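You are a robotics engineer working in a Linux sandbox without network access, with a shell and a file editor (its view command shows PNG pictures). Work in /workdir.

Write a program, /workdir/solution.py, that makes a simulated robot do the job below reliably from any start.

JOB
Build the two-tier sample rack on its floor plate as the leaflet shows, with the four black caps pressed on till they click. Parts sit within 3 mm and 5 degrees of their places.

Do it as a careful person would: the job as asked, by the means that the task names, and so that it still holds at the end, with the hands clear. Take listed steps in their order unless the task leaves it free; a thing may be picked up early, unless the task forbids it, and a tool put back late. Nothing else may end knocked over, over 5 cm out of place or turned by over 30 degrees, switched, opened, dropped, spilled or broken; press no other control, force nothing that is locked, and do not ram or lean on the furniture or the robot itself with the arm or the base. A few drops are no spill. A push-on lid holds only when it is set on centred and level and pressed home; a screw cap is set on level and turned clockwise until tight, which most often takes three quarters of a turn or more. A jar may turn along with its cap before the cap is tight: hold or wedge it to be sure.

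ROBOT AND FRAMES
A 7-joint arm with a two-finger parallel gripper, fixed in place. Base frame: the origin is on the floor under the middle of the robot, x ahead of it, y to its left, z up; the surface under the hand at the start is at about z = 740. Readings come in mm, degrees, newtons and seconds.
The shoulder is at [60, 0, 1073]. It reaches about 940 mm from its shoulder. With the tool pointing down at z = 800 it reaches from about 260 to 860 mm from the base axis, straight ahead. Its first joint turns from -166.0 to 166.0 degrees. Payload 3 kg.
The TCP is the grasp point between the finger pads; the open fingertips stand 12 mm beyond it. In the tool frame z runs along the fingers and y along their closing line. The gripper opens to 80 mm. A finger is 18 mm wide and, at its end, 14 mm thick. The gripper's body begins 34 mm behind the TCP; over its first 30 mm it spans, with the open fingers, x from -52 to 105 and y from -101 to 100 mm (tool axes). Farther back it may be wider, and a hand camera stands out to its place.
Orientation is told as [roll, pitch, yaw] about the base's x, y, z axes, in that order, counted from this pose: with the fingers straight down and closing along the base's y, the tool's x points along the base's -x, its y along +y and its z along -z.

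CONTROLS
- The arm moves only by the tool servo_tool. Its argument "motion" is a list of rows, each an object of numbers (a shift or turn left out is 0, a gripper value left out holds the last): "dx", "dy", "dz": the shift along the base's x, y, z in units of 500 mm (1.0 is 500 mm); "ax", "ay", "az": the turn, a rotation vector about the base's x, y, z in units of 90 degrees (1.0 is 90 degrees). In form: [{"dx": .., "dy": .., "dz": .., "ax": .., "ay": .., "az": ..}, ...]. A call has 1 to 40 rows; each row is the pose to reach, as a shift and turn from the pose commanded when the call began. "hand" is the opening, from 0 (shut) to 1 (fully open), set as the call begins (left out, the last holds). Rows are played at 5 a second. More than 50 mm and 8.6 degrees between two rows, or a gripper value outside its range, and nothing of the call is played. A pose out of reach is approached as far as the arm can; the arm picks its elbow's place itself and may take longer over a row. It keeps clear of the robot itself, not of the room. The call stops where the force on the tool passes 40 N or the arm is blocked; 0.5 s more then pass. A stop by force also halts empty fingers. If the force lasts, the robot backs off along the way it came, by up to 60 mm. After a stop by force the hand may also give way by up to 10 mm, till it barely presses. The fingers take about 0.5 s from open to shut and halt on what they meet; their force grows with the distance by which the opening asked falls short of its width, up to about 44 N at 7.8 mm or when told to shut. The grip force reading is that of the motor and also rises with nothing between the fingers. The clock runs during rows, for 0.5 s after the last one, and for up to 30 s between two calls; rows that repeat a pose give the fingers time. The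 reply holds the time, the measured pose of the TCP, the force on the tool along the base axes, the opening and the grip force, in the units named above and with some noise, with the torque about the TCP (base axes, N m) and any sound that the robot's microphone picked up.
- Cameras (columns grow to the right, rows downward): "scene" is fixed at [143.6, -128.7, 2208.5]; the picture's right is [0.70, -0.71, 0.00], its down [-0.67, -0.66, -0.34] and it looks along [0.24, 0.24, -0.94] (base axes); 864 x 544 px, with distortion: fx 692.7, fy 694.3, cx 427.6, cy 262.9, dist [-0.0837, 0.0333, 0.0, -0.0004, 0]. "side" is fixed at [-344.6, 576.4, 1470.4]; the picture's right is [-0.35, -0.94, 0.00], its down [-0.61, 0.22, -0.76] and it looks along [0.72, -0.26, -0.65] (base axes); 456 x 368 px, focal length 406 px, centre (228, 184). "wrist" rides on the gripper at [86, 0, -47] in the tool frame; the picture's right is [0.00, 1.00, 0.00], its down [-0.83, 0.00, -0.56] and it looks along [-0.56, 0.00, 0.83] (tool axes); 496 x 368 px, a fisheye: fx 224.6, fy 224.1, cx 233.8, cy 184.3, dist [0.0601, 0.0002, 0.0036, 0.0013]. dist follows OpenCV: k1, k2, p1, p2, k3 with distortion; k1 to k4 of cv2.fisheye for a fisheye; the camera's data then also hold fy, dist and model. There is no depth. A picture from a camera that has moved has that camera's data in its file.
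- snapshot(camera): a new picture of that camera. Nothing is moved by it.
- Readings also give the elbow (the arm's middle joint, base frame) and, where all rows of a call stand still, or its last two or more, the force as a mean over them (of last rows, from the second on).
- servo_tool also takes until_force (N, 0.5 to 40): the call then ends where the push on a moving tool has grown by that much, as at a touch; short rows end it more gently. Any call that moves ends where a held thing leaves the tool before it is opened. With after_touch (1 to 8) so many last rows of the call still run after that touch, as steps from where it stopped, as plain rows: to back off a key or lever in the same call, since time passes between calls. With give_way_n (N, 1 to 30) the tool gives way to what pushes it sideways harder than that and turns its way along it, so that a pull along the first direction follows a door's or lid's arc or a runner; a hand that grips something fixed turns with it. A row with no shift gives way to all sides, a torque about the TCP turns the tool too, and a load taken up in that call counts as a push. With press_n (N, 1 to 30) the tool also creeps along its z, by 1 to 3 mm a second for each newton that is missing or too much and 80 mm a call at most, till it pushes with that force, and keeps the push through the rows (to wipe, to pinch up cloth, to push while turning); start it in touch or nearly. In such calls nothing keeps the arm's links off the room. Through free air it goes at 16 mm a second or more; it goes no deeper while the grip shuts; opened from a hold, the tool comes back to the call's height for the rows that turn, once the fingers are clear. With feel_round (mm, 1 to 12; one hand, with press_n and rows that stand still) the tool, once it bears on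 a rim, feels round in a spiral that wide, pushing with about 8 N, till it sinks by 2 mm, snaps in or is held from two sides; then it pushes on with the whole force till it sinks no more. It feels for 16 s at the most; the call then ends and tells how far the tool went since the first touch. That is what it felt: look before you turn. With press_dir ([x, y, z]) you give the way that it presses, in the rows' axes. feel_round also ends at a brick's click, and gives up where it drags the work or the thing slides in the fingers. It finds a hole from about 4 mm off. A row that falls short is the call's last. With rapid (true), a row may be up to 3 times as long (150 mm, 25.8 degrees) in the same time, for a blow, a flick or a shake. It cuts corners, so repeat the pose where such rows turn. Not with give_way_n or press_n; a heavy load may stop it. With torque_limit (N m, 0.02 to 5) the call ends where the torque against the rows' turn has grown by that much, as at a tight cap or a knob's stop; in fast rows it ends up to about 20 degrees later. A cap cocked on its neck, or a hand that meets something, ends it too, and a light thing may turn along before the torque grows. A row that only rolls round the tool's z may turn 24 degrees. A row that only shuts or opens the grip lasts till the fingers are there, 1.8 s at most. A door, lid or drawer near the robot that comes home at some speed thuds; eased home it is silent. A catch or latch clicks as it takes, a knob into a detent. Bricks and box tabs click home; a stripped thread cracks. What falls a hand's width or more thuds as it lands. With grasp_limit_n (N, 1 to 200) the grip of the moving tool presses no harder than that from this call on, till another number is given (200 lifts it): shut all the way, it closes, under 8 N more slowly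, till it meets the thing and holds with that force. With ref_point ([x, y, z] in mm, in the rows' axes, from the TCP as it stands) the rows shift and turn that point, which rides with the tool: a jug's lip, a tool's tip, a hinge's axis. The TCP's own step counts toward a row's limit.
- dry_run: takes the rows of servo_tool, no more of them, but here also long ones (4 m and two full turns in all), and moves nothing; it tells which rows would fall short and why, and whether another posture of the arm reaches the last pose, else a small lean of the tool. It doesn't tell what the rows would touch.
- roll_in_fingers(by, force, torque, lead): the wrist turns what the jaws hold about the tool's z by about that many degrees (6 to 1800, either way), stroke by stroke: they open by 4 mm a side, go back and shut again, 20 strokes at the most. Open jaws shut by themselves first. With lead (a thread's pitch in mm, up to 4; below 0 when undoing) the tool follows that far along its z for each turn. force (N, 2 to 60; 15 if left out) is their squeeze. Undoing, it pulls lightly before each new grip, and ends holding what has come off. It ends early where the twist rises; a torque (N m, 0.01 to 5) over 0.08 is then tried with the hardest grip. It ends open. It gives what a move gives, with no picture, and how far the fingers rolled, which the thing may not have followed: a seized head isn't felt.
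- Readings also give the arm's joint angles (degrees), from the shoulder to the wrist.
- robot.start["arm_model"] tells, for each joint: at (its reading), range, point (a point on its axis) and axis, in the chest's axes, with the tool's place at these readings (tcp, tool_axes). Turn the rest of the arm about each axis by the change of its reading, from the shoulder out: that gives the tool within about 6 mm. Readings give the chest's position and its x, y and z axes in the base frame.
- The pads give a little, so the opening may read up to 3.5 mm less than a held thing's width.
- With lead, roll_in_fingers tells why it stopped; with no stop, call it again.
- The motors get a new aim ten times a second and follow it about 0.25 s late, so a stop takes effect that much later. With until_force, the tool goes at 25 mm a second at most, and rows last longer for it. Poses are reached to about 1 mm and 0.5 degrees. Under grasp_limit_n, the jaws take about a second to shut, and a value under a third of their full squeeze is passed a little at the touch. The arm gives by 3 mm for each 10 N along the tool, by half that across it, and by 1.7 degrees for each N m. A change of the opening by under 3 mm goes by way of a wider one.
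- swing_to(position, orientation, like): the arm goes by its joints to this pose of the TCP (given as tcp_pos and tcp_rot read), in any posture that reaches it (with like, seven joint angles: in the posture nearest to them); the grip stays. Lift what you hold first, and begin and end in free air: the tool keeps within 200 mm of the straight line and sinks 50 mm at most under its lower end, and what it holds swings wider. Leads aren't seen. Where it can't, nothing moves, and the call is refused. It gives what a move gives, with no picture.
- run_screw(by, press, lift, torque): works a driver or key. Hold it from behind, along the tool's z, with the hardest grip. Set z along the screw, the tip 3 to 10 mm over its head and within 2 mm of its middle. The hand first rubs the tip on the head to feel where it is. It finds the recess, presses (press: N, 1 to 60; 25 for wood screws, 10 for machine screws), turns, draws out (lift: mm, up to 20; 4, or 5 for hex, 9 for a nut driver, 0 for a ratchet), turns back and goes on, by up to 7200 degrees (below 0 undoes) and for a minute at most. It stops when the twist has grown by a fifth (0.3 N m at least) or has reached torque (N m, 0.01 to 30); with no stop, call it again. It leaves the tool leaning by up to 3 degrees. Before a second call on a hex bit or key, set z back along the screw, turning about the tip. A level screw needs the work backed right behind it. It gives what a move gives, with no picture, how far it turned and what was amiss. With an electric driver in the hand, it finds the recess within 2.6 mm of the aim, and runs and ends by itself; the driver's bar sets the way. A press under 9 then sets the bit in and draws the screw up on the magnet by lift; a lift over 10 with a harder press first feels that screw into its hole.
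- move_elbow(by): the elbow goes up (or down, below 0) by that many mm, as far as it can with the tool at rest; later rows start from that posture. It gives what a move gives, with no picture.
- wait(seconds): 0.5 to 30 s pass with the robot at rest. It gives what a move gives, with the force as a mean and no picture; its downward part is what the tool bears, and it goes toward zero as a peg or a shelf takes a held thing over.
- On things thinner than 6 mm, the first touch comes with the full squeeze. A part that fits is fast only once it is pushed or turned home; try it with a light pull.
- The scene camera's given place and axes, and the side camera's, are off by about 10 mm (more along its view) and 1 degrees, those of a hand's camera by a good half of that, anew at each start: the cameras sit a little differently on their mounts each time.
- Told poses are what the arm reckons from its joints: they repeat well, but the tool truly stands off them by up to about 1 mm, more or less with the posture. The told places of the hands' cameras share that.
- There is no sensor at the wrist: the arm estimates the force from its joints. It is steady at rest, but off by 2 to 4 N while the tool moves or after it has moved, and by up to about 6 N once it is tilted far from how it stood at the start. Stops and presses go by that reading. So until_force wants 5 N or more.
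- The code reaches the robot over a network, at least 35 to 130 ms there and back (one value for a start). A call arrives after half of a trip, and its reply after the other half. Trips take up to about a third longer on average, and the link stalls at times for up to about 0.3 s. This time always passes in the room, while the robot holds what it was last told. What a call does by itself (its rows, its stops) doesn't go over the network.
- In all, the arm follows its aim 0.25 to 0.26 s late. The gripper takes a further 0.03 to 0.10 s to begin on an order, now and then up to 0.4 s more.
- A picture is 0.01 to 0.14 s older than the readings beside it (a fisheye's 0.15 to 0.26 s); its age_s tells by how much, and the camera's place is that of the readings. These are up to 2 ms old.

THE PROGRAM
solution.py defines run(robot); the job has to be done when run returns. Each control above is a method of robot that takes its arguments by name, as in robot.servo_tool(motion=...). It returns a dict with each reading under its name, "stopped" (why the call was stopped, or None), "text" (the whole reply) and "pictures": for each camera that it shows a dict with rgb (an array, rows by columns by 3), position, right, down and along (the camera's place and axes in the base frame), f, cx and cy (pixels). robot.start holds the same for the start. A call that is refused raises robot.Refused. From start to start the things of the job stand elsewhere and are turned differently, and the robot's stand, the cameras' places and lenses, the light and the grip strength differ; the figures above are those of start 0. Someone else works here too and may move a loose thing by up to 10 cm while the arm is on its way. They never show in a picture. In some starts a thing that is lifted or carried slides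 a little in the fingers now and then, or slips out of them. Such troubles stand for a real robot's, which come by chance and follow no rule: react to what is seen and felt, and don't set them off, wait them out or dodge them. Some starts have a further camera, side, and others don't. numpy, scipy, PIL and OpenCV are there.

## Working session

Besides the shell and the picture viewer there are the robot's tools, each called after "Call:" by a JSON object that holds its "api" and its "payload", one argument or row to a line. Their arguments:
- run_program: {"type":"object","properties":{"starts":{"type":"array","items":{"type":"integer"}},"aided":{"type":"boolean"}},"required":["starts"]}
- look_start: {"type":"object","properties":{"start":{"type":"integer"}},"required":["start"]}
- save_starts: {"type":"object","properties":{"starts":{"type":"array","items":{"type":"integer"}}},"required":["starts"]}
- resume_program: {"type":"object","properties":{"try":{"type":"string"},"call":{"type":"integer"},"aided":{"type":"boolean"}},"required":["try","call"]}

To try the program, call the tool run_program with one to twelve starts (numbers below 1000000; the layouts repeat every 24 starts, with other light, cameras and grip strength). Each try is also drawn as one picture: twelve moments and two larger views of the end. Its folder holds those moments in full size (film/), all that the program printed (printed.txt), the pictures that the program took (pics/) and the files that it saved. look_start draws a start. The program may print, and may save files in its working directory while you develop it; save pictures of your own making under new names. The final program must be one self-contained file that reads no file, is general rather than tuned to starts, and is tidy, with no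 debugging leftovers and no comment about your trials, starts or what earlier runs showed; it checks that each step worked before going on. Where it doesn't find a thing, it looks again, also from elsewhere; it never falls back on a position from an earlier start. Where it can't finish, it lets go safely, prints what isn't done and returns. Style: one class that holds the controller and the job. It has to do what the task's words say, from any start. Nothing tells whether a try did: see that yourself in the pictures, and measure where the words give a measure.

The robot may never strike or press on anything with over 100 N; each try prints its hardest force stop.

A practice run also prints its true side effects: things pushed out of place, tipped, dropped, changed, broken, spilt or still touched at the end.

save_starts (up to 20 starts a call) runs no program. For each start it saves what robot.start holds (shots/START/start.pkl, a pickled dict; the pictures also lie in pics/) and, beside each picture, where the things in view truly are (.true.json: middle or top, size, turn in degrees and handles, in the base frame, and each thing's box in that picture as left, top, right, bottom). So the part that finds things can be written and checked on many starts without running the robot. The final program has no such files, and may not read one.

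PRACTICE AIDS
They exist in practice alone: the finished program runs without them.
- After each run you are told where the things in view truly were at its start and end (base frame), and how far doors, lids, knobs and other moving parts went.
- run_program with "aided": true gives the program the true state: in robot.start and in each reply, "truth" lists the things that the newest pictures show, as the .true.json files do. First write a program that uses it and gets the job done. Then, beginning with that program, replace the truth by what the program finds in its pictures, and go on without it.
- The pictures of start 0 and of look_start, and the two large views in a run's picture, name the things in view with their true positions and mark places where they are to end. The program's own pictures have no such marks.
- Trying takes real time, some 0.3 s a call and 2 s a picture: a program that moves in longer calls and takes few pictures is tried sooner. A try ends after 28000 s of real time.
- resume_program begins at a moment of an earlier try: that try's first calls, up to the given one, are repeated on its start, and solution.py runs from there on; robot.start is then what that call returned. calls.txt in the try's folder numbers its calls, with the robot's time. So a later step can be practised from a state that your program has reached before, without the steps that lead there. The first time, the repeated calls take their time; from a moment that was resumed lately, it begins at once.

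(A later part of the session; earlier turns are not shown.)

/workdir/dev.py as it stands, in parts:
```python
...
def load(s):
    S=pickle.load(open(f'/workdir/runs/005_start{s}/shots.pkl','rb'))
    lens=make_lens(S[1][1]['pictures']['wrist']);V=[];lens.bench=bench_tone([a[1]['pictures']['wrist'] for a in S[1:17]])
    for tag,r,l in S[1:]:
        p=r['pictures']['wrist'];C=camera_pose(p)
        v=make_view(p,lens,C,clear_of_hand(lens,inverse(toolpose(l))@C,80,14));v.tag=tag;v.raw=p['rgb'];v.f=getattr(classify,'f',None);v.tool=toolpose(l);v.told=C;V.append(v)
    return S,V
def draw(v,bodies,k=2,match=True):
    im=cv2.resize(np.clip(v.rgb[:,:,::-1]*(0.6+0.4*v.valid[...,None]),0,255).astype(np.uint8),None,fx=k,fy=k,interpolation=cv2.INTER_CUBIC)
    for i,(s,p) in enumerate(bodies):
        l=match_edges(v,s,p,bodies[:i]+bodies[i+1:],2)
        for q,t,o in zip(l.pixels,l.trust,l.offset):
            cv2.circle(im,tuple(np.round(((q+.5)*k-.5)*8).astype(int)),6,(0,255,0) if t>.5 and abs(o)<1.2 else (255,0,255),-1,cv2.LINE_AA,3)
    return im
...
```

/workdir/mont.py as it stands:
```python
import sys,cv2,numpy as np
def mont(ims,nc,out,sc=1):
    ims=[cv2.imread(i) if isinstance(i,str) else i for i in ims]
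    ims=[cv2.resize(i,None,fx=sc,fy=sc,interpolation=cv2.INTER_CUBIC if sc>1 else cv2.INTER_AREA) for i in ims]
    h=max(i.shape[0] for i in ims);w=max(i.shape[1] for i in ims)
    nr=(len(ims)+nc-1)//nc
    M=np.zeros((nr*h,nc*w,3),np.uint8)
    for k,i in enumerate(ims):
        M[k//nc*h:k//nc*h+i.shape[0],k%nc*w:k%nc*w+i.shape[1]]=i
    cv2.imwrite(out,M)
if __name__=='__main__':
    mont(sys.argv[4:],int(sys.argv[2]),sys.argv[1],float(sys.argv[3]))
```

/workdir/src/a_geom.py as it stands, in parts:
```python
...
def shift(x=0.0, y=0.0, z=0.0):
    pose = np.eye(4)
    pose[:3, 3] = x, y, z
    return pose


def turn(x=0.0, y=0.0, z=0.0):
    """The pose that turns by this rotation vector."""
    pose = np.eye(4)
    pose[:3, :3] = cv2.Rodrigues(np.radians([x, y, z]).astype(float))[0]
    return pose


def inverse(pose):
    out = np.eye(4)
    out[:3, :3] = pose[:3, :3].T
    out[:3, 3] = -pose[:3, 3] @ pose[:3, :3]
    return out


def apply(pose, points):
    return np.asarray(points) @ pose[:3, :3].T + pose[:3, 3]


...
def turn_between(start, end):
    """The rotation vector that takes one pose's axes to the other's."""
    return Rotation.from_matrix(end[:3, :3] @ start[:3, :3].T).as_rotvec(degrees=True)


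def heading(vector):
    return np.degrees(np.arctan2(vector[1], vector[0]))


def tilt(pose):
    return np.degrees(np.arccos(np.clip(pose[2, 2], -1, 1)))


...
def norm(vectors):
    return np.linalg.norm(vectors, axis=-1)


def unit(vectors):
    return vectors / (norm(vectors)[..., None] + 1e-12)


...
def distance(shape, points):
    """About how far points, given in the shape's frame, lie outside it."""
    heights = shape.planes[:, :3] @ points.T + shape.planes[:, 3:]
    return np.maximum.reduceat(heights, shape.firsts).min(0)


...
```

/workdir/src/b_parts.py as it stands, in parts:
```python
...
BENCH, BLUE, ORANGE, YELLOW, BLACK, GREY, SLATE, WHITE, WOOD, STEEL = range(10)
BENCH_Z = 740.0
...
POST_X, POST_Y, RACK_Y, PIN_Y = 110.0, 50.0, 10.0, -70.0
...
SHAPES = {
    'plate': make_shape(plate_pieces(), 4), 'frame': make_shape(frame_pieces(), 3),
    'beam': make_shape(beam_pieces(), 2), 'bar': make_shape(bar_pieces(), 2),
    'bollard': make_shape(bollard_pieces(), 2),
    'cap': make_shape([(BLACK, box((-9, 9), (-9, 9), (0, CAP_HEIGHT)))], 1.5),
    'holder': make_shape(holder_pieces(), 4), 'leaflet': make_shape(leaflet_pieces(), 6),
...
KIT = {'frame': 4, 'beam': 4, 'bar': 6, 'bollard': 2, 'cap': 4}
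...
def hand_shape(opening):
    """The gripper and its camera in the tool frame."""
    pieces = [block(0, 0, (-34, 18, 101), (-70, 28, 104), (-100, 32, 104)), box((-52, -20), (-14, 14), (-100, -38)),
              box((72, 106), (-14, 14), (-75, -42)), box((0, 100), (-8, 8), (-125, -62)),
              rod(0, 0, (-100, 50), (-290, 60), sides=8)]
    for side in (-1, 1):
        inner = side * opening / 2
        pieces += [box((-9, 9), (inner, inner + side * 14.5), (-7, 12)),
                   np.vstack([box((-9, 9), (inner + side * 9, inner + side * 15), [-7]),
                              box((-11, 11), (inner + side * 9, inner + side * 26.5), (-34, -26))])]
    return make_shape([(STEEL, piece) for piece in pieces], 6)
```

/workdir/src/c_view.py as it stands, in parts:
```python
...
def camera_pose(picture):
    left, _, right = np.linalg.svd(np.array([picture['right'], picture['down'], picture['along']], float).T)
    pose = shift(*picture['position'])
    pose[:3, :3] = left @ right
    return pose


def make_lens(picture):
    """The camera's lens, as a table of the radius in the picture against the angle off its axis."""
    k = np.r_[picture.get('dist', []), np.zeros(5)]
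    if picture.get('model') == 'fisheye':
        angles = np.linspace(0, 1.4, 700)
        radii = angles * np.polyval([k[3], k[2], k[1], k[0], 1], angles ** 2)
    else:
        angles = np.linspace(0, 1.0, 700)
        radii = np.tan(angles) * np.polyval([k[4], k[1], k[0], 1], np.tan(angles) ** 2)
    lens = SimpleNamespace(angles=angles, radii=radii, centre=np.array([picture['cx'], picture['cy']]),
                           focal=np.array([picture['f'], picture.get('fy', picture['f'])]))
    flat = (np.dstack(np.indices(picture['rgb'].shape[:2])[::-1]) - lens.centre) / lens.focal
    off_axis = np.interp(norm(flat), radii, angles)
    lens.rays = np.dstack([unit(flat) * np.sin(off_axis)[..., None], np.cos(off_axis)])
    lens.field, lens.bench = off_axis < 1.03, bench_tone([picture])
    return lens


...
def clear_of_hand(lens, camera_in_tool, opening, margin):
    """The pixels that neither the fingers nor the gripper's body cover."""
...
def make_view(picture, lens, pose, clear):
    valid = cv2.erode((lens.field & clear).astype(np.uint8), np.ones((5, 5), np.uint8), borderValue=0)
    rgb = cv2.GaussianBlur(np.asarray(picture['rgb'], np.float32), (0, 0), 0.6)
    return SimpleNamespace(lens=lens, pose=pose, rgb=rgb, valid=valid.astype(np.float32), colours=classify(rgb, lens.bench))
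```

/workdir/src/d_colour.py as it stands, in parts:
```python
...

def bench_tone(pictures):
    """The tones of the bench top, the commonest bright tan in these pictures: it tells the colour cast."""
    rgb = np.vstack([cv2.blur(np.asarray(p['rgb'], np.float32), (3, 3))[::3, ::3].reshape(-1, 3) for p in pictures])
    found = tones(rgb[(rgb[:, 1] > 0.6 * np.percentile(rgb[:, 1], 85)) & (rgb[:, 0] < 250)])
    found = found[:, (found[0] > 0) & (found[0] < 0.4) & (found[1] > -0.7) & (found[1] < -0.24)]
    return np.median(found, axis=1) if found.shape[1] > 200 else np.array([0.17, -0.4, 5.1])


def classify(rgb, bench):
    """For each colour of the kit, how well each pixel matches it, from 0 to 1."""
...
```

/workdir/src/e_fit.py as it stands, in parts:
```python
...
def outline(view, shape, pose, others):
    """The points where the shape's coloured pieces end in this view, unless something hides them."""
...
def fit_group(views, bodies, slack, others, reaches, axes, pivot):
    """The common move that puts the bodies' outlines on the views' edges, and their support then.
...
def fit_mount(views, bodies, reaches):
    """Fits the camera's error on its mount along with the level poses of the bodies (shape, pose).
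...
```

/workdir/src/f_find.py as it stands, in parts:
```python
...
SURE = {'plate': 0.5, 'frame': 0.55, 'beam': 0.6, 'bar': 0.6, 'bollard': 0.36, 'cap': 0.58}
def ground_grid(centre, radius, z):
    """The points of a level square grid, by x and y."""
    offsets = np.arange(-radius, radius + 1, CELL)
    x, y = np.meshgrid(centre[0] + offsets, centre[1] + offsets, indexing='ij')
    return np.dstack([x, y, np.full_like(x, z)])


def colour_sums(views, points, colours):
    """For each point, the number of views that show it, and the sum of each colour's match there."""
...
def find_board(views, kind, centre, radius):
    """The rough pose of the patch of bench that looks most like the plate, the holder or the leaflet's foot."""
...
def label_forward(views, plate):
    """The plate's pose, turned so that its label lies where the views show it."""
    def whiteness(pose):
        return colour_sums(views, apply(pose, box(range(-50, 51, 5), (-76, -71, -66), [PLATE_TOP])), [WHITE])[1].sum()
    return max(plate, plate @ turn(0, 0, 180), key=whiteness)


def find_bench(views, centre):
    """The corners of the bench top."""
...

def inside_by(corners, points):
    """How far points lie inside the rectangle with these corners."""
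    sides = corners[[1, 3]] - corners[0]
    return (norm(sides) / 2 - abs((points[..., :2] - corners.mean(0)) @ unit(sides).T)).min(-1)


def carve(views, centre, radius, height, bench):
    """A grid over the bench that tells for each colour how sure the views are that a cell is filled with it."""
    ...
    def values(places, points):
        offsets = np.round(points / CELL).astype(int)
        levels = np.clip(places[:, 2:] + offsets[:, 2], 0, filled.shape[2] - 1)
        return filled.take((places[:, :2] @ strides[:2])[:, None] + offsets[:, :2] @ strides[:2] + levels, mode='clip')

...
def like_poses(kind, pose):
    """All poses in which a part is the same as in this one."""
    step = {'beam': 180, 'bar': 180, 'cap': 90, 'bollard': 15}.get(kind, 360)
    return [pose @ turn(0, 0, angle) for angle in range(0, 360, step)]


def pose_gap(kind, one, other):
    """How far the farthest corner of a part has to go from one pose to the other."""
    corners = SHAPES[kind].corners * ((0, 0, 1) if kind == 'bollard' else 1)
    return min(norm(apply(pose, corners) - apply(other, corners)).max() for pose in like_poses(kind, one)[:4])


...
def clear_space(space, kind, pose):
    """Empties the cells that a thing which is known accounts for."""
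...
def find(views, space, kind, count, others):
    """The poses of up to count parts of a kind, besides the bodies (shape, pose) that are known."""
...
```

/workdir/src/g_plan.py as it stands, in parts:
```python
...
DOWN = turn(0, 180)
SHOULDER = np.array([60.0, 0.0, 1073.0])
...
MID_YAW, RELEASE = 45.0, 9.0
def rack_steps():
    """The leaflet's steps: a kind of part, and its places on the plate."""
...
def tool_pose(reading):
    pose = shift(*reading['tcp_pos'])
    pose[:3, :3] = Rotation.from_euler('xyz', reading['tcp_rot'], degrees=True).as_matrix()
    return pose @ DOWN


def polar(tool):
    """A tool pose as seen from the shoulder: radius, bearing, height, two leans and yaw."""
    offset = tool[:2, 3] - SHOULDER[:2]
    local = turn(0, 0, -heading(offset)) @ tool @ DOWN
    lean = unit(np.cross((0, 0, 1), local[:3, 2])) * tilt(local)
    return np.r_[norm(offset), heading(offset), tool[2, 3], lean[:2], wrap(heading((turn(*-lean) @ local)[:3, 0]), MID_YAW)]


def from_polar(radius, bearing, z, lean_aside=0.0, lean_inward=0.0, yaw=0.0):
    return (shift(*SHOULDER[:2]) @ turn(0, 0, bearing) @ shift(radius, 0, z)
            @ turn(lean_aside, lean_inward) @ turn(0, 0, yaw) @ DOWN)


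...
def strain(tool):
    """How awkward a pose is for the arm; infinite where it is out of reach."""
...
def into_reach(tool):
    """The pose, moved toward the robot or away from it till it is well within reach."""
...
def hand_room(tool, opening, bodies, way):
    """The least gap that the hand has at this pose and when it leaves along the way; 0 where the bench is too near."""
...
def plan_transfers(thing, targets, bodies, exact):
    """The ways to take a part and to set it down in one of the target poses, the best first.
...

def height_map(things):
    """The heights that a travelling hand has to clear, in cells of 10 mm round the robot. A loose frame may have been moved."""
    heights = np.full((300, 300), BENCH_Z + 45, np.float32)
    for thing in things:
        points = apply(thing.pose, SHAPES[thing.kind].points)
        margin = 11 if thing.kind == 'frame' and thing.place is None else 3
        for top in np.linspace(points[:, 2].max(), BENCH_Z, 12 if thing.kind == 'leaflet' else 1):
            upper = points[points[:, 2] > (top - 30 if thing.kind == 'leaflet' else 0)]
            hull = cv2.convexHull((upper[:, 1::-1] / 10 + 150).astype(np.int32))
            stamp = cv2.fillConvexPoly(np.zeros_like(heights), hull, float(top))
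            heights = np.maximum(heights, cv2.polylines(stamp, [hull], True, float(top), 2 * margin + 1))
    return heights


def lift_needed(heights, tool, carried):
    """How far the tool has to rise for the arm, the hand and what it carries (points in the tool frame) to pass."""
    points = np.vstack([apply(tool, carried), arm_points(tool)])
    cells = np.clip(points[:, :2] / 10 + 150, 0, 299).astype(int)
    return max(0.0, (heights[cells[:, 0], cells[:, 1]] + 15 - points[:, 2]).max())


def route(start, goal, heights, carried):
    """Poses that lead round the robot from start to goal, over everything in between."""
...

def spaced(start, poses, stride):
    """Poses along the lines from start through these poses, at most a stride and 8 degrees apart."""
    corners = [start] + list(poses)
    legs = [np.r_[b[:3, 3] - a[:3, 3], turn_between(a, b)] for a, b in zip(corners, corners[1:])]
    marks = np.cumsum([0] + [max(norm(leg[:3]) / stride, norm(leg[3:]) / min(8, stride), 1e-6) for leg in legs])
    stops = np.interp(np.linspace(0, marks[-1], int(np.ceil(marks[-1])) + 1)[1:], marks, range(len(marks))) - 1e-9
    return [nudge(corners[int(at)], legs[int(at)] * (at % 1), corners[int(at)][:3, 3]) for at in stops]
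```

```bash
cd /workdir && python3 - <<'E'
p='src/b_parts.py';s=open(p).read()
s=s.replace("rod(0, 0, (-100, 50), (-290, 60), sides=8)]","box((-25, 25), (-90, 90), (-160, -100)), rod(0, 0, (-100, 50), (-290, 60), sides=8)]")
open(p,'w').write(s)
p='src/g_plan.py';s=open(p).read()
s=s.replace('''    heights = np.full((300, 300), BENCH_Z + 45, np.float32)
''','''    frames_known = sum(thing.kind == 'frame' for thing in things) == KIT['frame']
    heights = np.full((300, 300), BENCH_Z + (45 if frames_known else 130), np.float32)
''').replace('''    for thing in things:
        points = apply(thing.pose, SHAPES[thing.kind].points)
        margin''','''    for thing in (thing for thing in things if thing is not held):
        points = apply(thing.pose, SHAPES[thing.kind].points)
        margin''').replace("def height_map(things):","def height_map(things, held):")
s=s.replace('''def spaced(''','''def viewpoint(camera_in_tool, target, side, slope, reach):
    """The tool pose in which the wrist camera looks down at the target from that side of the robot's bearing."""
    yaw = heading(target - SHOULDER) + side
    tool = turn(0, 0, yaw) @ turn(0, slope - 90 + tilt(camera_in_tool)) @ DOWN
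    return shift(*target - apply(tool @ camera_in_tool, (0, 0, reach))) @ tool


def spaced(''')
open(p,'w').write(s)
p='src/f_find.py';s=open(p).read()
s=s.replace('''def inside_by(''','''def find_clutter(views, bench, bodies):
    """Points of the bench that are covered by something other than these bodies."""
    grid = ground_grid(bench.mean(0), 760, BENCH_Z + 2)
    seen, bare = colour_sums(views, grid, [BENCH])
    points = grid[ndimage.binary_opening((bare < 0.15 * seen + 0.1) & (inside_by(bench, grid) > 15), iterations=2)]
    for shape, pose in bodies:
        points = points[distance(shape, apply(inverse(pose), points)) > 25]
    return points


def inside_by(''')
open(p,'w').write(s)
E
cat > src/h_job.py <<'E'
# ---------------------------------------------------------------- the job

ROW_KEYS = 'dx', 'dy', 'dz', 'ax', 'ay', 'az'
# How far over its place a part hangs clear of the rack, and where it enters its guides.
CLEAR = {'bollard': 40, 'frame': 35, 'beam': 62, 'bar': 50, 'cap': 35}
ENTRY = {'bollard': 27, 'frame': 23, 'beam': 35, 'bar': 17, 'cap': 23}


class RackBuilder:
    """Drives the arm and builds the rack. A step that goes wrong raises RuntimeError and is tried anew."""

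    def __init__(self, robot):
        self.robot, self.reading = robot, robot.start
        picture = robot.start['pictures']['wrist']
        self.lens, self.mount = make_lens(picture), np.eye(4)
        self.camera = inverse(self.tool) @ camera_pose(picture)
        self.things, self.plate, self.bench, self.clutter = [], None, None, None
        self.held, self.in_hand, self.grip_width = None, None, 0.0
        self.last_spot = None

    def log(self, *words):  # DEV
        print('%4.0f' % self.reading['time'], *[np.round(w, 2 if np.ndim(w) == 0 else 1).tolist() if isinstance(w, (float, np.ndarray, np.floating)) else w for w in words], file=LOG, flush=True)  # DEV

    # ------------------------------------------------------------ moving

    @property
    def tool(self):
        return tool_pose(self.reading)

    def servo(self, steps, **options):
        """Plays rows, each a shift and a turn from where the tool is."""
        rows = [dict(zip(ROW_KEYS, map(float, np.divide(step, (500, 500, 500, 90, 90, 90))))) for step in steps]
        self.reading = self.robot.servo_tool(motion=rows, **options)
        dev_reading(self, options)  # DEV
        if self.held and self.reading['width'] < self.grip_width - 5:
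            kind = self.held.kind
            self.last_spot = (self.tool @ self.in_hand)[:3, 3]
            self.forget(self.held)
            self.held = None
            raise RuntimeError(f'a {kind} slipped out of the fingers')

    def move(self, poses, stride=45, rest=2, **options):
        """Goes through these poses. False where a touch stopped it."""
        while poses:
            start = self.tool
            poses = spaced(start, poses, stride)
            count = next((n for n, pose in enumerate(poses) if n == 38 or norm(turn_between(start, pose)) > 150), len(poses))
            batch, poses = poses[:count], poses[count:]
            batch += [] if poses else batch[-1:] * rest
            self.servo([np.r_[pose[:3, 3] - start[:3, 3], turn_between(start, pose)] for pose in batch], **options)
            if self.reading['stopped']:
                return False
            if 'out of reach' in self.reading['text'] and (norm(self.tool[:3, 3] - batch[-1][:3, 3]) > 3
                                                           or norm(turn_between(self.tool, batch[-1])) > 2):
                raise RuntimeError('a pose was out of reach')
        return True

    def set_hand(self, opening):
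        self.servo([np.zeros(6)] * 3, hand=float(opening / 80))

    def carried(self):
        """Points of the open hand and of what it holds, in the tool frame."""
        points = hand_shape(80).points[::3]
        return np.vstack([points, apply(self.in_hand, SHAPES[self.held.kind].points[::3])]) if self.held else points

    def raised(self, pose):
        """The pose, lifted clear of everything and brought within reach."""
        heights = height_map(self.things, self.held)
        for _ in range(2):
            pose = shift(0, 0, lift_needed(heights, into_reach(pose), self.carried())) @ pose
        return into_reach(pose)

    def way_to(self, goal):
        return route(self.tool, goal, height_map(self.things, self.held), self.carried())

    def travel(self, goal, **options):
        if not self.move(self.way_to(goal), **options):
            self.last_spot = self.tool[:3, 3]
            raise RuntimeError('the hand was stopped on its way')

    def reaches(self, poses):
        """Whether the arm can go through these poses from where it is."""
        steps = [np.r_[(pose[:3, 3] - self.tool[:3, 3]) / 500, turn_between(self.tool, pose) / 90] for pose in poses]
        return 'would fall short' not in self.robot.dry_run(motion=[dict(zip(ROW_KEYS, map(float, s))) for s in steps])

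    def right_elbow(self):
        """Near its base the arm swings its elbow aside; this brings it back on top."""
        if abs(self.reading['joint angles'][2]) > 40:
            bearing, yaw = polar(self.tool)[[1, 5]]
            yaw = np.clip(yaw, MID_YAW - 110, MID_YAW + 110)
            self.travel(from_polar(400, bearing, 1090, yaw=yaw))
            self.reading = self.robot.swing_to(position=self.reading['tcp_pos'], orientation=self.reading['tcp_rot'],
                                               like=[float(bearing), -25, 0, 140, 0, 65, float(-yaw)])
            self.log('swung', self.reading['joint angles'])  # DEV

    # ------------------------------------------------------------ seeing

    def bodies(self, *without):
        return [(SHAPES[thing.kind], thing.pose) for thing in self.things if all(thing is not other for other in without)]

    def loose(self, *kinds):
        return [thing for thing in self.things if thing.kind in (kinds or KIT) and thing.place is None]

    def rack(self):
        return [thing for thing in self.things if thing.place is not None]

    def add(self, kind, pose, place=None):
        self.things.append(SimpleNamespace(kind=kind, pose=pose, place=place))
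        return self.things[-1]

    def forget(self, thing):
        self.things = [other for other in self.things if other is not thing]

    def look(self, margin=5):
        picture = self.robot.snapshot(camera='wrist')['pictures']['wrist']
        pose = camera_pose(picture) @ self.mount
        if self.held:
            self.held.pose = self.tool @ self.in_hand
        dev_picture(self, picture)  # DEV
        return make_view(picture, self.lens, pose, clear_of_hand(self.lens, self.camera @ self.mount, self.reading['width'], margin))

    def look_from(self, poses, margin=5):
        views = []
        for pose in poses:
            self.travel(self.raised(pose), hand=1.0)
            views.append(self.look(margin))
        return views

    def overview(self, bearing, margin=5):
        """Pictures of the whole bench, from higher than anything on it."""
        return self.look_from([from_polar(390, bearing + side, 1040, 0, 10) for side in (56, 28, 0, -28, -56)]
                              + [from_polar(620, bearing + side, 1050, -10, 3, 70) for side in (-62, -36, -10, 16, 42)], margin)

    def survey(self):
        """Finds the plate, checks the camera's mount against it, and then finds everything else."""
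        lenses = [(picture, make_lens(picture)) for picture in self.robot.start['pictures'].values()]
        rough = find_board([make_view(picture, lens, camera_pose(picture), lens.field) for picture, lens in lenses],
                           'plate', (400, 0), 700)[:3, 3]
        views = self.overview(heading(rough - SHOULDER), 14)
        self.lens.bench = bench_tone([view.rgb for view in views])
        for view in views:
            view.colours = classify(view.rgb, self.lens.bench)
        self.things = []
        self.plate = self.add('plate', find_board(views, 'plate', rough, 400), np.eye(4))
        middle = self.plate.pose[:3, 3]
        leaflet = self.add('leaflet', find_board(views, 'leaflet', middle, 600))
        views += self.look_from([viewpoint(self.camera, middle, *place) for place in (
            (90, 56, 290), (165, 75, 270), (80, 80, 235), (0, 50, 280), (0, 82, 230), (-85, 60, 290))], 14)
        change, (self.plate.pose,) = fit_mount(views, [(SHAPES['plate'], label_forward(views, self.plate.pose))],
                                               (14, 10, 6, 4, 3, 2, 2, 2))
        self.mount = self.mount @ change
        self.log('mount', self.mount[:3, 3], turn_between(np.eye(4), self.mount), 'plate', self.plate.pose[:3, 3], heading(self.plate.pose[:3, 0]))  # DEV
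        if fit(views, SHAPES['plate'], self.plate.pose, LEVEL, reaches=())[1] < SURE['plate']:
            raise RuntimeError('the floor plate was not found')
        for thing in leaflet, self.add('holder', find_board(views, 'holder', middle, 600)):
            thing.pose = fit(views, SHAPES[thing.kind], thing.pose, LEVEL, self.bodies(thing), (10, 6, 4, 3, 2))[0]
        self.bench = find_bench(views, middle)
        self.find_missing(views, middle, 720, 148)
        self.clutter = find_clutter(views, self.bench, self.bodies())

    def missing(self):
        counts = {kind: count - sum(thing.kind == kind for thing in self.things) for kind, count in KIT.items()}
        return {kind: count for kind, count in counts.items() if count}

    def find_missing(self, views, centre, radius, height):
        if self.missing():
            space = carve(views, centre, radius, height, self.bench)
            for thing in self.things:
                clear_space(space, thing.kind, thing.pose)
            for kind, count in self.missing().items():
                for pose in find(views, space, kind, count, self.bodies()):
                    self.add(kind, pose)
                    if radius < 700 or tilt(pose) > 15: self.log('found', kind, pose[:3, 3], tilt(pose))  # DEV
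        self.log('missing', self.missing())  # DEV

    def refit(self, views, thing):
        """Updates a loose part's pose. False where the views don't show it there."""
        shape, others = SHAPES[thing.kind], self.bodies(thing)
        slack = LEVEL if abs(thing.pose[2, :3]).max() > 0.99999 else (4, 4, 1, 1, 1, 3)
        reaches = (12, 8, 5, 3, 2) if len(views) == 1 else (6, 4, 3, 2)
        pose, quality = fit(views, shape, thing.pose, slack, others, reaches)
        self.log('refit', thing.kind, pose[:3, 3], 'by', pose_gap(thing.kind, pose, thing.pose), 'q', quality)  # DEV
        if quality > 0.85 * SURE[thing.kind]:
            thing.pose = pose
        return quality > 0.85 * SURE[thing.kind]

    def refit_rack(self, views):
        """Updates the pose of the plate and all that stands on it. False where the views don't show it there."""
        rack = self.rack()
        move, quality = fit_group(views, [(SHAPES[thing.kind], thing.pose) for thing in rack], LEVEL, self.bodies(*rack),
                                  (8, 4, 2), np.eye(3), self.plate.pose[:3, 3])
        self.log('rack by', apply(move, self.plate.pose[:3, 3]) - self.plate.pose[:3, 3], heading(move[:3, 0]), 'q', quality)  # DEV
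        if quality > 0.85 * SURE['plate']:
            for thing in rack:
                thing.pose = move @ thing.pose
        return quality > 0.85 * SURE['plate']

    def refit_held(self, view, slack):
        """Updates the pose of the part in the fingers."""
        pose, quality = fit([view], SHAPES[self.held.kind], self.held.pose, slack, self.bodies(self.held),
                            (12, 8, 5, 3, 2), self.tool[:3, :3], self.tool[:3, 3])
        change = inverse(self.tool) @ pose @ inverse(self.in_hand)  # DEV
        self.log('in hand by', change[:3, 3], turn_between(np.eye(4), change), 'q', quality)  # DEV
        self.held.pose, self.in_hand = pose, inverse(self.tool) @ pose
        return quality

    def look_around(self, spot):
        """Looks anew at all that lies round a spot, and at the whole bench if a part is still missing then."""
        spot = np.r_[spot[:2], BENCH_Z + 10]
        views = self.look_from([viewpoint(self.camera, spot, *place) for place in (
            (-85, 62, 280), (0, 80, 260), (0, 55, 280), (85, 62, 280), (165, 70, 270))])
        self.refit_rack(views)
        for thing in self.loose():
            if norm(thing.pose[:2, 3] - spot[:2]) < 200 and not self.refit(views, thing):
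                self.forget(thing)
        self.find_missing(views, spot, 300, 260)

    def look_everywhere(self, aside):
        views = self.overview(heading(self.plate.pose[:3, 3] - SHOULDER) + aside)
        for thing in self.loose():
            if not self.refit(views, thing):
                self.forget(thing)
        self.find_missing(views, self.plate.pose[:3, 3], 720, 148)

    # ------------------------------------------------------------ handling

    def pick(self, plan):
        """Takes a part as planned, after a look that it still lies there."""
        thing, grasp = plan.thing, plan.grasp
        on_part = inverse(thing.pose) @ plan.start @ grasp.pose
        self.last_spot = thing.pose[:3, 3]
        self.log('PICK', thing.kind, polar(thing.pose @ on_part), 'grasp', grasp.pose[:3, 3], 'open', plan.opening, 'cost', plan.cost)  # DEV
        self.travel(self.raised(thing.pose @ on_part @ shift(0, 0, -80)), hand=1.0)
        if not self.refit([self.look()], thing):
            raise RuntimeError(f'a {thing.kind} is not where it was')
        tool = thing.pose @ on_part
        if hand_room(tool, plan.opening, self.bodies(thing), -tool[:3, 2]) < 1:
            raise RuntimeError(f'there is no room to take a {thing.kind}')
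        way = [into_reach(tool @ shift(0, 0, -80)), tool @ shift(0, 0, -25), tool]
        if not self.move(way, 5, hand=float(plan.opening / 80), until_force=10):
            raise RuntimeError(f'the hand met something beside a {thing.kind}')
        self.set_hand(0)
        self.log('width', self.reading['width'], 'off', apply(inverse(tool), self.tool[:3, 3]), self.reading['contact_force'])  # DEV
        if not -3.5 < self.reading['width'] - grasp.width < 2:
            self.set_hand(plan.opening)
            raise RuntimeError(f'the fingers missed a {thing.kind}')
        self.held, self.grip_width = thing, self.reading['width']
        self.in_hand = shift(*apply(inverse(self.tool), tool[:3, 3]) * (1, 0, 1)) @ inverse(grasp.pose)
        self.refit_held(self.look(2), (3, 1, 0.1, 0.3, 0.3, 1))
        if not self.move([shift(0, 0, 25) @ self.tool], 8, 0):
            raise RuntimeError(f'a {thing.kind} is caught')

    def holding_at(self, pose, height=0.0):
        """The tool pose that holds the part this high over a pose."""
        return shift(0, 0, height) @ pose @ inverse(self.in_hand)

    def height_over(self, pose):
        return (self.tool @ self.in_hand)[2, 3] - pose[2, 3]

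    def let_go(self):
        """Opens the fingers a little and draws them off the part."""
        thing, self.held = self.held, None
        thing.pose = self.tool @ self.in_hand
        self.set_hand(self.grip_width + RELEASE)
        self.move([self.tool @ shift(0, 0, -30), into_reach(self.tool @ shift(0, 0, -70))], 15)
        return thing

    def set_down(self, pose):
        """Sets the held part on the bench."""
        self.travel(self.raised(self.holding_at(pose, 40)))
        self.refit_held(self.look(2), (4, 0.5, 4, 0.3, 8, 0.3))
        self.last_spot = pose[:3, 3]
        if self.move([self.holding_at(pose, 30), self.holding_at(pose, 6)], 5, 0, until_force=8):
            self.move([self.holding_at(pose, -3)], 1.5, 0, until_force=5)
        self.log('set down at', self.height_over(pose), self.reading['contact_force'])  # DEV
        self.let_go().pose = pose

    def insert(self, place):
        """Sets the held part into a place on the plate."""
        kind = self.held.kind
        self.travel(self.holding_at(self.plate.pose @ place, CLEAR[kind]))
        self.last_spot = (self.plate.pose @ place)[:3, 3]
        for _ in range(3):
            view, before = self.look(2), self.tool
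            self.refit_held(view, (3, 0.5, 1, 0.3, 3, 0.3))
            if not self.refit_rack([view]):
                raise RuntimeError('the rack is not where it was')
            target = self.plate.pose @ place
            self.move([self.holding_at(target, CLEAR[kind])], 10)
            if norm(self.tool[:3, 3] - before[:3, 3]) < 2.5 and norm(turn_between(before, self.tool)) < 1.5:
                break
        if self.move([self.holding_at(target, ENTRY[kind])], 5, until_force=8):
            self.log('entry off', apply(inverse(target) @ self.tool @ self.in_hand, (0, 0, 0)))  # DEV
            self.move([self.holding_at(target, -3)], 2, 0, until_force=9)
        self.log('seat', apply(inverse(target) @ self.tool @ self.in_hand, (0, 0, 0)), self.reading['contact_force'])  # DEV
        if self.height_over(target) > (7 if kind == 'cap' else 2.5):
            self.servo([np.zeros(6)] * 3, press_n=12, feel_round=4, press_dir=[0, 0, -1])
            self.log('felt', apply(inverse(target) @ self.tool @ self.in_hand, (0, 0, 0)), self.reading['contact_force'])  # DEV
        if self.height_over(target) > (7 if kind == 'cap' else 2.5):
            raise RuntimeError(f'a {kind} did not go home')
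        if kind == 'cap':
            self.servo([np.zeros(6)] * 10, press_n=30, press_dir=[0, 0, -1])
            self.log('pressed', apply(inverse(target) @ self.tool @ self.in_hand, (0, 0, 0)), self.reading['contact_force'])  # DEV
        self.servo([(0, 0, 0.3 * max(0, self.reading['contact_force'][2] - 3), 0, 0, 0)])
        thing = self.let_go()
        self.set_hand(80)
        view = self.look()
        thing.pose, quality = fit([view], SHAPES[kind], target, (2, 2, 2, 2, 2, 2), self.bodies(thing), (8, 5, 3, 2))
        self.log('PLACED', kind, (inverse(target) @ thing.pose)[:3, 3], turn_between(np.eye(4), inverse(target) @ thing.pose), 'q', quality)  # DEV
        if quality < 0.85 * SURE[kind] or pose_gap(kind, thing.pose, target) > 5:
            raise RuntimeError(f'a {kind} does not sit in its place')
        thing.place, thing.pose = place, target

    def free_spots(self, thing):
        """The places on the bench where a part would lie most freely and within easy reach."""
        taken = [apply(other.pose, SHAPES[other.kind].points[::4]) for other in self.things if other is not thing]
        tall = [apply(other.pose, SHAPES[other.kind].points[::4]) for other in self.things
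                if other is not thing and other.kind in ('plate', 'frame', 'leaflet')]
        spots = ground_grid(self.plate.pose[:3, 3], 640, BENCH_Z)[::4, ::4].reshape(-1, 3)
        size, radius = SHAPES[thing.kind].radius, norm(spots[:, :2] - SHOULDER[:2])
        room = np.min([cKDTree(np.vstack(taken + [self.clutter])[:, :2]).query(spots[:, :2])[0] - max(size, 35),
                       cKDTree(np.vstack(tall)[:, :2]).query(spots[:, :2])[0] - 130,
                       inside_by(self.bench, spots) - size - 10, radius - 330, 700 - radius], axis=0)
        return spots[room.argmax()], room.max()

    def put_aside(self, thing):
        """Moves a part to a free spot, and stands it up if it lies. False where the hand can't get at it."""
        spot, room = self.free_spots(thing)
        self.log('aside', thing.kind, spot, room)  # DEV
        targets = [shift(*spot) @ turn(0, 0, yaw) for yaw in range(0, 360, 30)]
        plan = next(plan_transfers(thing, targets, self.bodies(thing), False), None)
        if plan:
            self.pick(plan)
            self.set_down(plan.end)
        return plan is not None

    def drag(self, thing):
        """Draws a flat part toward easy reach under the tips of the shut fingers. False where they can't get there."""
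        shape = SHAPES[thing.kind]
        top = np.r_[apply(thing.pose, shape.middle)[:2], apply(thing.pose, shape.corners[:12])[:, 2].max()]
        radius, bearing = norm(top[:2] - SHOULDER[:2]), heading(top - SHOULDER)
        goal = np.clip(radius, 290, 770)
        if abs(goal - radius) < 5 or top[2] > BENCH_Z + 32:
            return False
        for lean, yaw in product((20, 28, 36, 44), (180, 150, 0) if goal < radius else (0, 30, -30, 180)):
            tool = from_polar(radius, bearing, top[2], 0, lean * np.sign(goal - radius), yaw)
            tips = apply(tool, box((-9, 9), (-14, 14), [12]))
            tool = shift(*top - tips[tips[:, 2] < tips[:, 2].min() + 1].mean(0)) @ tool
            if strain(tool) < np.inf and hand_room(tool, 0, self.bodies(thing), np.array([0, 0, 1])) > 3:
                break
        else:
            return False
        self.last_spot = top
        self.log('DRAG', thing.kind, polar(tool))  # DEV
        on_part = inverse(thing.pose) @ tool
        self.travel(self.raised(tool @ shift(0, 0, -80)), hand=1.0)
        if not self.refit([self.look()], thing):
            raise RuntimeError(f'a {thing.kind} is not where it was')
        tool = thing.pose @ on_part
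        self.move([shift(0, 0, 25) @ tool, shift(0, 0, 6) @ tool], 5, 0, hand=0.0, until_force=8)
        self.move([shift(0, 0, -4) @ tool], 2, 0, until_force=5)
        before, pull = self.tool[:3, 3], np.r_[unit(top[:2] - SHOULDER[:2]) * (goal - radius), 0, 0, 0, 0]
        self.servo(np.linspace(0 * pull, pull, 21), press_n=7, press_dir=[0, 0, -1])
        thing.pose = shift(*(self.tool[:3, 3] - before)[:2]) @ thing.pose
        self.move([shift(0, 0, 40) @ self.tool], 10, 0)
        self.look_around(thing.pose[:3, 3])
        return True

    # ------------------------------------------------------------ the steps

    def rack_distance(self, thing):
        """How far a part's middle lies outside the plate's outline."""
        local = apply(inverse(self.plate.pose) @ thing.pose, SHAPES[thing.kind].middle)
        return norm(np.maximum(abs(local[:2] - (0, RACK_Y)) - (POST_X, POST_Y), 0))

    def make_room(self, kind, place):
        """Puts aside what lies on the plate, and what a frame in this place would shut in."""
        fixed = self.bodies(*self.loose()) + [(SHAPES[kind], self.plate.pose @ place)]
        for thing in sorted(self.loose(), key=self.rack_distance):
            local = apply(inverse(self.plate.pose) @ thing.pose, SHAPES[thing.kind].points)
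            in_the_way = (abs(local[:, :2]) < (130, 82)).all(1).any()
            if kind == 'frame' and thing.kind != 'frame' and self.rack_distance(thing) < 180:
                targets = [shift(*self.free_spots(thing)[0]) @ turn(0, 0, yaw) for yaw in range(0, 360, 60)]
                plan = next(plan_transfers(thing, targets, fixed, True), None)
                in_the_way |= (plan is None or plan.cost > 2) and next(plan_transfers(thing, targets, [], True), None) is not None
            if in_the_way:
                self.put_aside(thing)

    def choose(self, kind, place):
        """The plan for the next part of a kind. Those that lean or lie near the rack go first."""
        plans = []
        for thing in sorted(self.loose(kind), key=lambda thing: (not 15 < tilt(thing.pose) < 60, self.rack_distance(thing))):
            plan = next(plan_transfers(thing, like_poses(kind, self.plate.pose @ place), self.bodies(thing), True), None)
            if plan and plan.cost < 2:
                return plan
            plans += [plan] if plan else []
        return min(plans, key=lambda plan: plan.cost, default=None)

    def fill(self, kind, place):
        """Brings a part of this kind into its place on the plate."""
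        self.right_elbow()
        self.make_room(kind, place)
        for aside in (0, 12, -12):
            if not self.loose(kind):
                self.look_everywhere(aside)
        for _ in range(4):
            plan = self.choose(kind, place)
            if plan:
                place = inverse(self.plate.pose) @ plan.end
                self.pick(plan)
                return self.insert(place)
            if not any(self.drag(thing) or self.put_aside(thing) for thing in self.loose(kind)):
                break
        raise RuntimeError(f'no {kind} can be got at')

    def recover(self):
        """Frees the hand and looks at where the trouble was."""
        if self.held:
            self.move([shift(0, 0, 40) @ self.tool], 5, 0)
            spot, _ = self.free_spots(self.held)
            trouble = self.last_spot
            self.set_down(min((shift(*spot) @ turn(0, 0, yaw) for yaw in range(0, 360, 30)),
                              key=lambda pose: strain(self.holding_at(pose))))
            self.last_spot = trouble
        else:
            self.move([into_reach(self.tool @ shift(0, 0, -40))], 10, 0)
        self.move([self.raised(self.tool)], 20, 0)
        if self.last_spot is not None:
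            self.look_around(self.last_spot)

    def build(self):
        self.survey()
        for kind, places in rack_steps():
            for place in places:
                for attempt in range(4):
                    try:
                        if attempt:
                            self.recover()
                        self.fill(kind, place)
                        break
                    except RuntimeError as trouble:
                        print(f'Trying again: {trouble}.')
                        self.log('TROUBLE', str(trouble))  # DEV
                else:
                    print(f'Not done: {kind}')
                    return
        self.look_from([viewpoint(self.camera, self.plate.pose[:3, 3] + (0, 0, 130), side, 50, 260) for side in (-60, 0, 60)])
        print('The rack is built.')


def run(robot):
    try:  # DEV
      RackBuilder(robot).build()
    finally:  # DEV
      dev_save()  # DEV
E
cat > src/i_dev.py <<'E'


import pickle, sys  # DEV
LOG = open('log.txt', 'w') if 'dev' not in sys.modules else sys.stdout  # DEV
RECORD = []  # DEV
def dev_reading(self, options):  # DEV
    usual = ('time', 'tcp_', 'contact_', 'torque', 'width', 'finger_', 'joint', 'elbow', 'chest', 'mean', 'truth')  # DEV
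    for line in self.reading['text'].split('\n'):  # DEV
        if not line.startswith(usual) and 'changed by as much' not in line: self.log('  >>', line[:230], self.reading['tcp_pos'], self.reading['width'])  # DEV
def dev_picture(self, picture):  # DEV
    RECORD.append(dict(picture={**picture, 'rgb': cv2.imencode('.png', picture['rgb'])[1]}, mount=self.mount, tool=self.tool, width=self.reading['width'], time=self.reading['time'], bench=self.bench, tone=self.lens.bench, held=[t is self.held for t in self.things], things=[(t.kind, t.pose, t.place) for t in self.things], truth=self.reading.get('truth')))  # DEV
    print('#%d' % (len(RECORD) - 1), end=' ', file=LOG)  # DEV
def dev_save(): pickle.dump(RECORD, open('record.pkl', 'wb'))  # DEV
E
python3 - <<'E'
p='/workdir/src/d_colour.py';s=open(p).read()
s=s.replace("def bench_tone(pictures):","def bench_tone(images):").replace("in these pictures:","in these images:").replace("np.asarray(p['rgb'], np.float32), (3, 3))[::3, ::3].reshape(-1, 3) for p in pictures","np.asarray(image, np.float32), (3, 3))[::3, ::3].reshape(-1, 3) for image in images")
open(p,'w').write(s)
p='/workdir/src/c_view.py';s=open(p).read()
s=s.replace("bench_tone([picture])","bench_tone([picture['rgb']])");open(p,'w').write(s)
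p='/workdir/dev.py';s=open(p).read()
s=s.replace("bench_tone([a[1]['pictures']['wrist'] for","bench_tone([a[1]['pictures']['wrist']['rgb'] for")
s+='''
def rec(run): return pickle.load(open(glob.glob(f'/workdir/runs/{run}/record.pkl')[-1],'rb'))
def rview(r,margin=3):
    p={**r['picture'],'rgb':cv2.imdecode(r['picture']['rgb'],1)};lens=make_lens(p);lens.bench=r['tone'];C=camera_pose(p)@r['mount']
    v=make_view(p,lens,C,clear_of_hand(lens,inverse(r['tool'])@C,r['width'],margin));v.raw=p['rgb'];v.tool=r['tool'];v.B=[(SHAPES[k],p) for k,p,_ in r['things']];return v
'''
open(p,'w').write(s)
E
cat > build.sh <<'E'
#!/bin/bash
# build.sh -> dev build; build.sh final -> strips DEV lines
cd /workdir; cat src/*.py > solution.py
if [ "$1" = final ]; then python3 - <<'P'
import re
s=''.join(l for l in open('solution.py') if not l.rstrip().endswith('# DEV'))
s=s.replace('      RackBuilder(robot).build()','    RackBuilder(robot).build()')
s=re.sub(r'\n{4,}','\n\n\n',s);s=re.sub(r'\n\n\n(    \S)',r'\n\n\1',s).rstrip()+'\n'
open('solution.py','w').write(s)
P
fi
python3 -m py_compile solution.py && wc -l solution.py
E
cat > pv.py <<'E'
# pv.py RUN idx... : draws recorded pictures with the believed things (negative flag r = raw)
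from dev import *
R=rec(sys.argv[1]);raw='r' in sys.argv;I=[int(a) for a in sys.argv[2:] if a!='r'];ims=[]
for i in I:
    v=rview(R[i]);ims.append(draw(v,[] if raw else v.B))
mont(ims,min(len(I),2 if len(I)<5 else 3),'v/a.png',.75 if len(I)<3 else .6 if len(I)<5 else .5)
E
chmod +x build.sh; ./build.sh
```

```text
1420 solution.py
```

Call:
{"api": "run_program", "payload": {
  "starts": [1]
}}

```text
start 1: the program ran to its end; ended at 335 s after 137 calls; force stops 0; side effects: none; picture: runs/008_start1/film.png
truly, at the start (base frame, mm): rack floor plate middle [382.0, 453.0, 756.0], turned -45.0 degrees; end frame middle [445.0, 566.0, 800.0], turned 44.0 degrees; end frame middle [272.0, 711.0, 808.0], turned 151.0 degrees; rack beam middle [145.0, 524.0, 751.0], turned -43.0 degrees; rack beam middle [362.0, 251.0, 751.0], turned -42.0 degrees; deck bar middle [535.0, 244.0, 748.0], turned 165.0 degrees; deck bar middle [645.0, 176.0, 748.0], turned -34.0 degrees; deck bar middle [487.0, 310.0, 748.0], turned -45.0 degrees; end frame middle [231.0, 571.0, 808.0], turned 134.0 degrees; end frame middle [112.0, 739.0, 815.0], turned -41.0 degrees; rack beam middle [129.0, 401.0, 751.0], turned 154.0 degrees; rack beam middle [300.0, 259.0, 751.0], turned -44.0 degrees; deck bar middle [771.0, 153.0, 748.0], turned -2.0 degrees; deck bar middle [438.0, 107.0, 748.0], turned 44.0 degrees; deck bar middle [684.0, 34.0, 748.0], turned -83.0 degrees; guard bollard middle [-99.0, 701.0, 763.0], turned 166.0 degrees
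truly, at the end (base frame, mm): rack floor plate middle [382.0, 452.0, 756.0], turned -45.0 degrees; end frame middle [445.0, 566.0, 800.0], turned 44.0 degrees; end frame middle [272.0, 711.0, 808.0], turned 151.0 degrees; rack beam middle [145.0, 524.0, 751.0], turned -43.0 degrees; rack beam middle [362.0, 251.0, 751.0], turned -42.0 degrees; deck bar middle [535.0, 244.0, 748.0], turned 165.0 degrees; deck bar middle [645.0, 176.0, 748.0], turned -34.0 degrees; deck bar middle [487.0, 310.0, 748.0], turned -45.0 degrees; end frame middle [231.0, 571.0, 808.0], turned 134.0 degrees; end frame middle [112.0, 739.0, 815.0], turned -41.0 degrees; rack beam middle [129.0, 401.0, 751.0], turned 154.0 degrees; rack beam middle [300.0, 259.0, 751.0], turned -44.0 degrees; deck bar middle [771.0, 153.0, 748.0], turned -2.0 degrees; deck bar middle [438.0, 107.0, 748.0], turned 44.0 degrees; deck bar middle [684.0, 34.0, 748.0], turned -83.0 degrees; guard bollard middle [254.0, 480.0, 774.0], turned 132.0 degrees
Trying again: no bollard can be got at.
Trying again: no bollard can be got at.
Trying again: no bollard can be got at.
Trying again: no bollard can be got at.
Not done: bollard
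```

```bash
cd /workdir; cat runs/008_start1/log.txt | cut -c1-200 | head -90
```

```text
#0 #1 #2 #3 #4 #5 #6 #7 #8 #9 #10 #11 #12 #13 #14 #15   46 mount [0.2, -5.0, -6.4] [0.1, 1.0, -0.5] plate [381.3, 453.6, 740.0] -44.91
  46 missing {'bollard': 1, 'cap': 1}
  46 PICK bollard [719.8, 102.9, 774.0, 0.0, 0.0, 26.4] grasp [0.0, 0.0, 34.0] open 38 cost 0.5
#16   82 refit bollard [-100.0, 701.1, 740.0] by 0.61 q 0.54
  89 width 19.5 off [-0.0, -0.1, 0.7] [-0.2, -1.3, 1.4]
#17   89 in hand by [-0.5, -0.0, 0.0] [0.0, -0.1, 0.0] q 0.49
#18   94 in hand by [1.2, -0.1, 0.7] [0.0, -3.4, 0.0] q 0.77
  94 rack by [0.4, 1.8, -0.0] -0.18 q 0.69
#19   96 in hand by [-0.5, 0.4, 0.3] [-0.0, -0.0, 0.0] q 0.77
  96 rack by [0.1, 0.4, -0.0] 0.35 q 0.72
  98 entry off [-0.2, -0.1, 26.5]
 102 seat [-1.0, 0.5, 2.5] [0.4, -1.4, 0.3]
 119   >> the tool went since the first touch: [-1.1, -2.5, -0.8] [253.3, 480.6, 784.0] 19.5
 119 felt [-3.6, 1.1, 1.7] [0.9, -3.8, 5.4]
#20  125 PLACED bollard [-1.2, 1.0, 0.4] [0.1, -1.5, 0.2] q 0.58
#21 #22 #23 #24 #25 #26 #27 #28 #29 #30  150 refit frame [105.8, 744.3, 751.6] by 1.13 q 0.84
 150 refit frame [438.1, 561.7, 740.0] by 0.4 q 0.75
 150 refit frame [240.4, 573.6, 746.0] by 1.43 q 0.73
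 150 refit frame [272.2, 701.9, 745.9] by 0.65 q 0.81
 150 refit beam [144.5, 524.3, 740.0] by 0.71 q 0.9
 150 refit beam [128.4, 401.6, 740.0] by 1.39 q 0.89
 150 refit beam [298.9, 259.8, 740.0] by 1.68 q 0.9
 150 refit beam [361.5, 250.9, 740.0] by 2.12 q 0.91
 150 refit bar [437.4, 107.8, 740.0] by 0.78 q 0.91
 150 refit bar [533.8, 244.1, 740.0] by 2.59 q 0.89
 150 refit bar [486.0, 310.0, 740.0] by 2.07 q 0.91
 150 refit bar [682.1, 36.0, 740.0] by 1.12 q 0.82
 150 refit bar [771.9, 155.2, 736.0] by 1.22 q 0.96
 150 refit bar [644.9, 177.0, 737.1] by 0.39 q 0.95
 150 refit cap [39.4, 549.1, 740.0] by 0.63 q 0.79
 150 refit cap [375.7, 658.9, 740.0] by 1.08 q 0.76
 150 refit cap [301.0, 812.7, 740.0] by 1.11 q 0.75
 150 missing {'bollard': 1, 'cap': 1}
#31 #32 #33 #34 #35 #36 #37 #38 #39 #40  193 refit frame [106.8, 744.5, 751.6] by 1.21 q 0.84
 193 refit frame [439.7, 561.7, 740.0] by 1.77 q 0.73
 193 refit frame [242.0, 573.7, 746.1] by 1.6 q 0.8
 193 refit frame [274.0, 701.8, 745.6] by 1.98 q 0.8
 193 refit beam [145.3, 524.3, 740.0] by 1.09 q 0.9
 193 refit beam [129.2, 401.5, 740.0] by 0.86 q 0.91
 193 refit beam [299.7, 259.6, 740.0] by 0.85 q 0.92
 193 refit beam [362.5, 250.8, 740.0] by 1.04 q 0.95
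 193 refit bar [437.9, 108.1, 740.0] by 0.78 q 0.95
 193 refit bar [534.8, 244.3, 740.0] by 1.26 q 0.92
 193 refit bar [487.6, 310.0, 740.0] by 1.78 q 0.92
 193 refit bar [683.6, 34.1, 740.0] by 3.07 q 0.96
 193 refit bar [772.4, 153.4, 736.0] by 2.03 q 0.96
 193 refit bar [645.2, 176.4, 737.1] by 0.99 q 0.97
 193 refit cap [40.1, 549.7, 740.0] by 0.96 q 0.88
 193 refit cap [377.3, 659.0, 740.0] by 1.72 q 0.85
 193 refit cap [303.1, 812.9, 740.0] by 2.32 q 0.79
 193 missing {}
 193 aside bollard [653.7, -72.2, 740.0] 48.47
 193 TROUBLE no bollard can be got at
#41 #42 #43 #44 #45  243 rack by [0.1, -3.1, 0.0] -0.11 q 0.65
 243 refit frame [242.5, 573.5, 747.2] by 1.28 q 0.79
 243 refit beam [145.5, 524.7, 740.0] by 0.83 q 0.83
 243 refit beam [129.6, 402.6, 740.0] by 1.28 q 0.81
 243 missing {}
 250 swung [66.9, -26.9, 0.6, 143.0, 0.2, 63.9, -155.3]
 250 aside bollard [653.8, -75.4, 740.0] 46.2
 250 TROUBLE no bollard can be got at
#46 #47 #48 #49 #50  289 rack by [-1.0, 0.4, 0.0] 0.11 q 0.67
 289 refit frame [241.4, 573.6, 747.2] by 1.2 q 0.83
 289 refit beam [144.1, 525.1, 740.0] by 1.5 q 0.81
 289 refit beam [128.6, 402.8, 740.0] by 1.08 q 0.78
 289 missing {}
 293 swung [67.3, -26.9, 0.2, 143.0, 0.1, 63.6, -154.8]
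 293 aside bollard [652.8, -74.9, 740.0] 47.21
 293 TROUBLE no bollard can be got at
#51 #52 #53 #54 #55  331 rack by [-0.1, 0.0, 0.0] 0.02 q 0.64
 331 refit frame [241.3, 573.7, 747.4] by 0.26 q 0.82
 331 refit beam [144.2, 525.3, 740.0] by 0.31 q 0.85
 331 refit beam [128.6, 402.9, 740.0] by 0.13 q 0.8
 331 missing {}
 335 swung [67.2, -27.0, 0.4, 143.2, -0.1, 63.5, -154.8]
 335 aside bollard [652.8, -74.9, 740.0] 47.29
 335 TROUBLE no bollard can be got at
```

```bash
cd /workdir && python3 pv.py 008_start1 17 19 20 12; python3 -c "
from dev import *
R=rec('008_start1')
for k,p,pl in R[-1]['things']:
    if k in('bollard','cap'): print(k,p[:3,3],tilt(p))
"
```

```text
bollard [253.43 480.78 748.02] 0.0022549956113018963
cap [ 40.15 549.68 740.  ] 4.353408482428142e-06
cap [377.27 658.98 740.  ] 9.545479552082124e-06
cap [303.11 812.95 740.  ] 6.331754823653221e-06
bollard [ 95.37 828.91 740.  ] 2.699869328381916e-06
cap [ 69.27 791.68 740.  ] 2.561320938754782e-06
```

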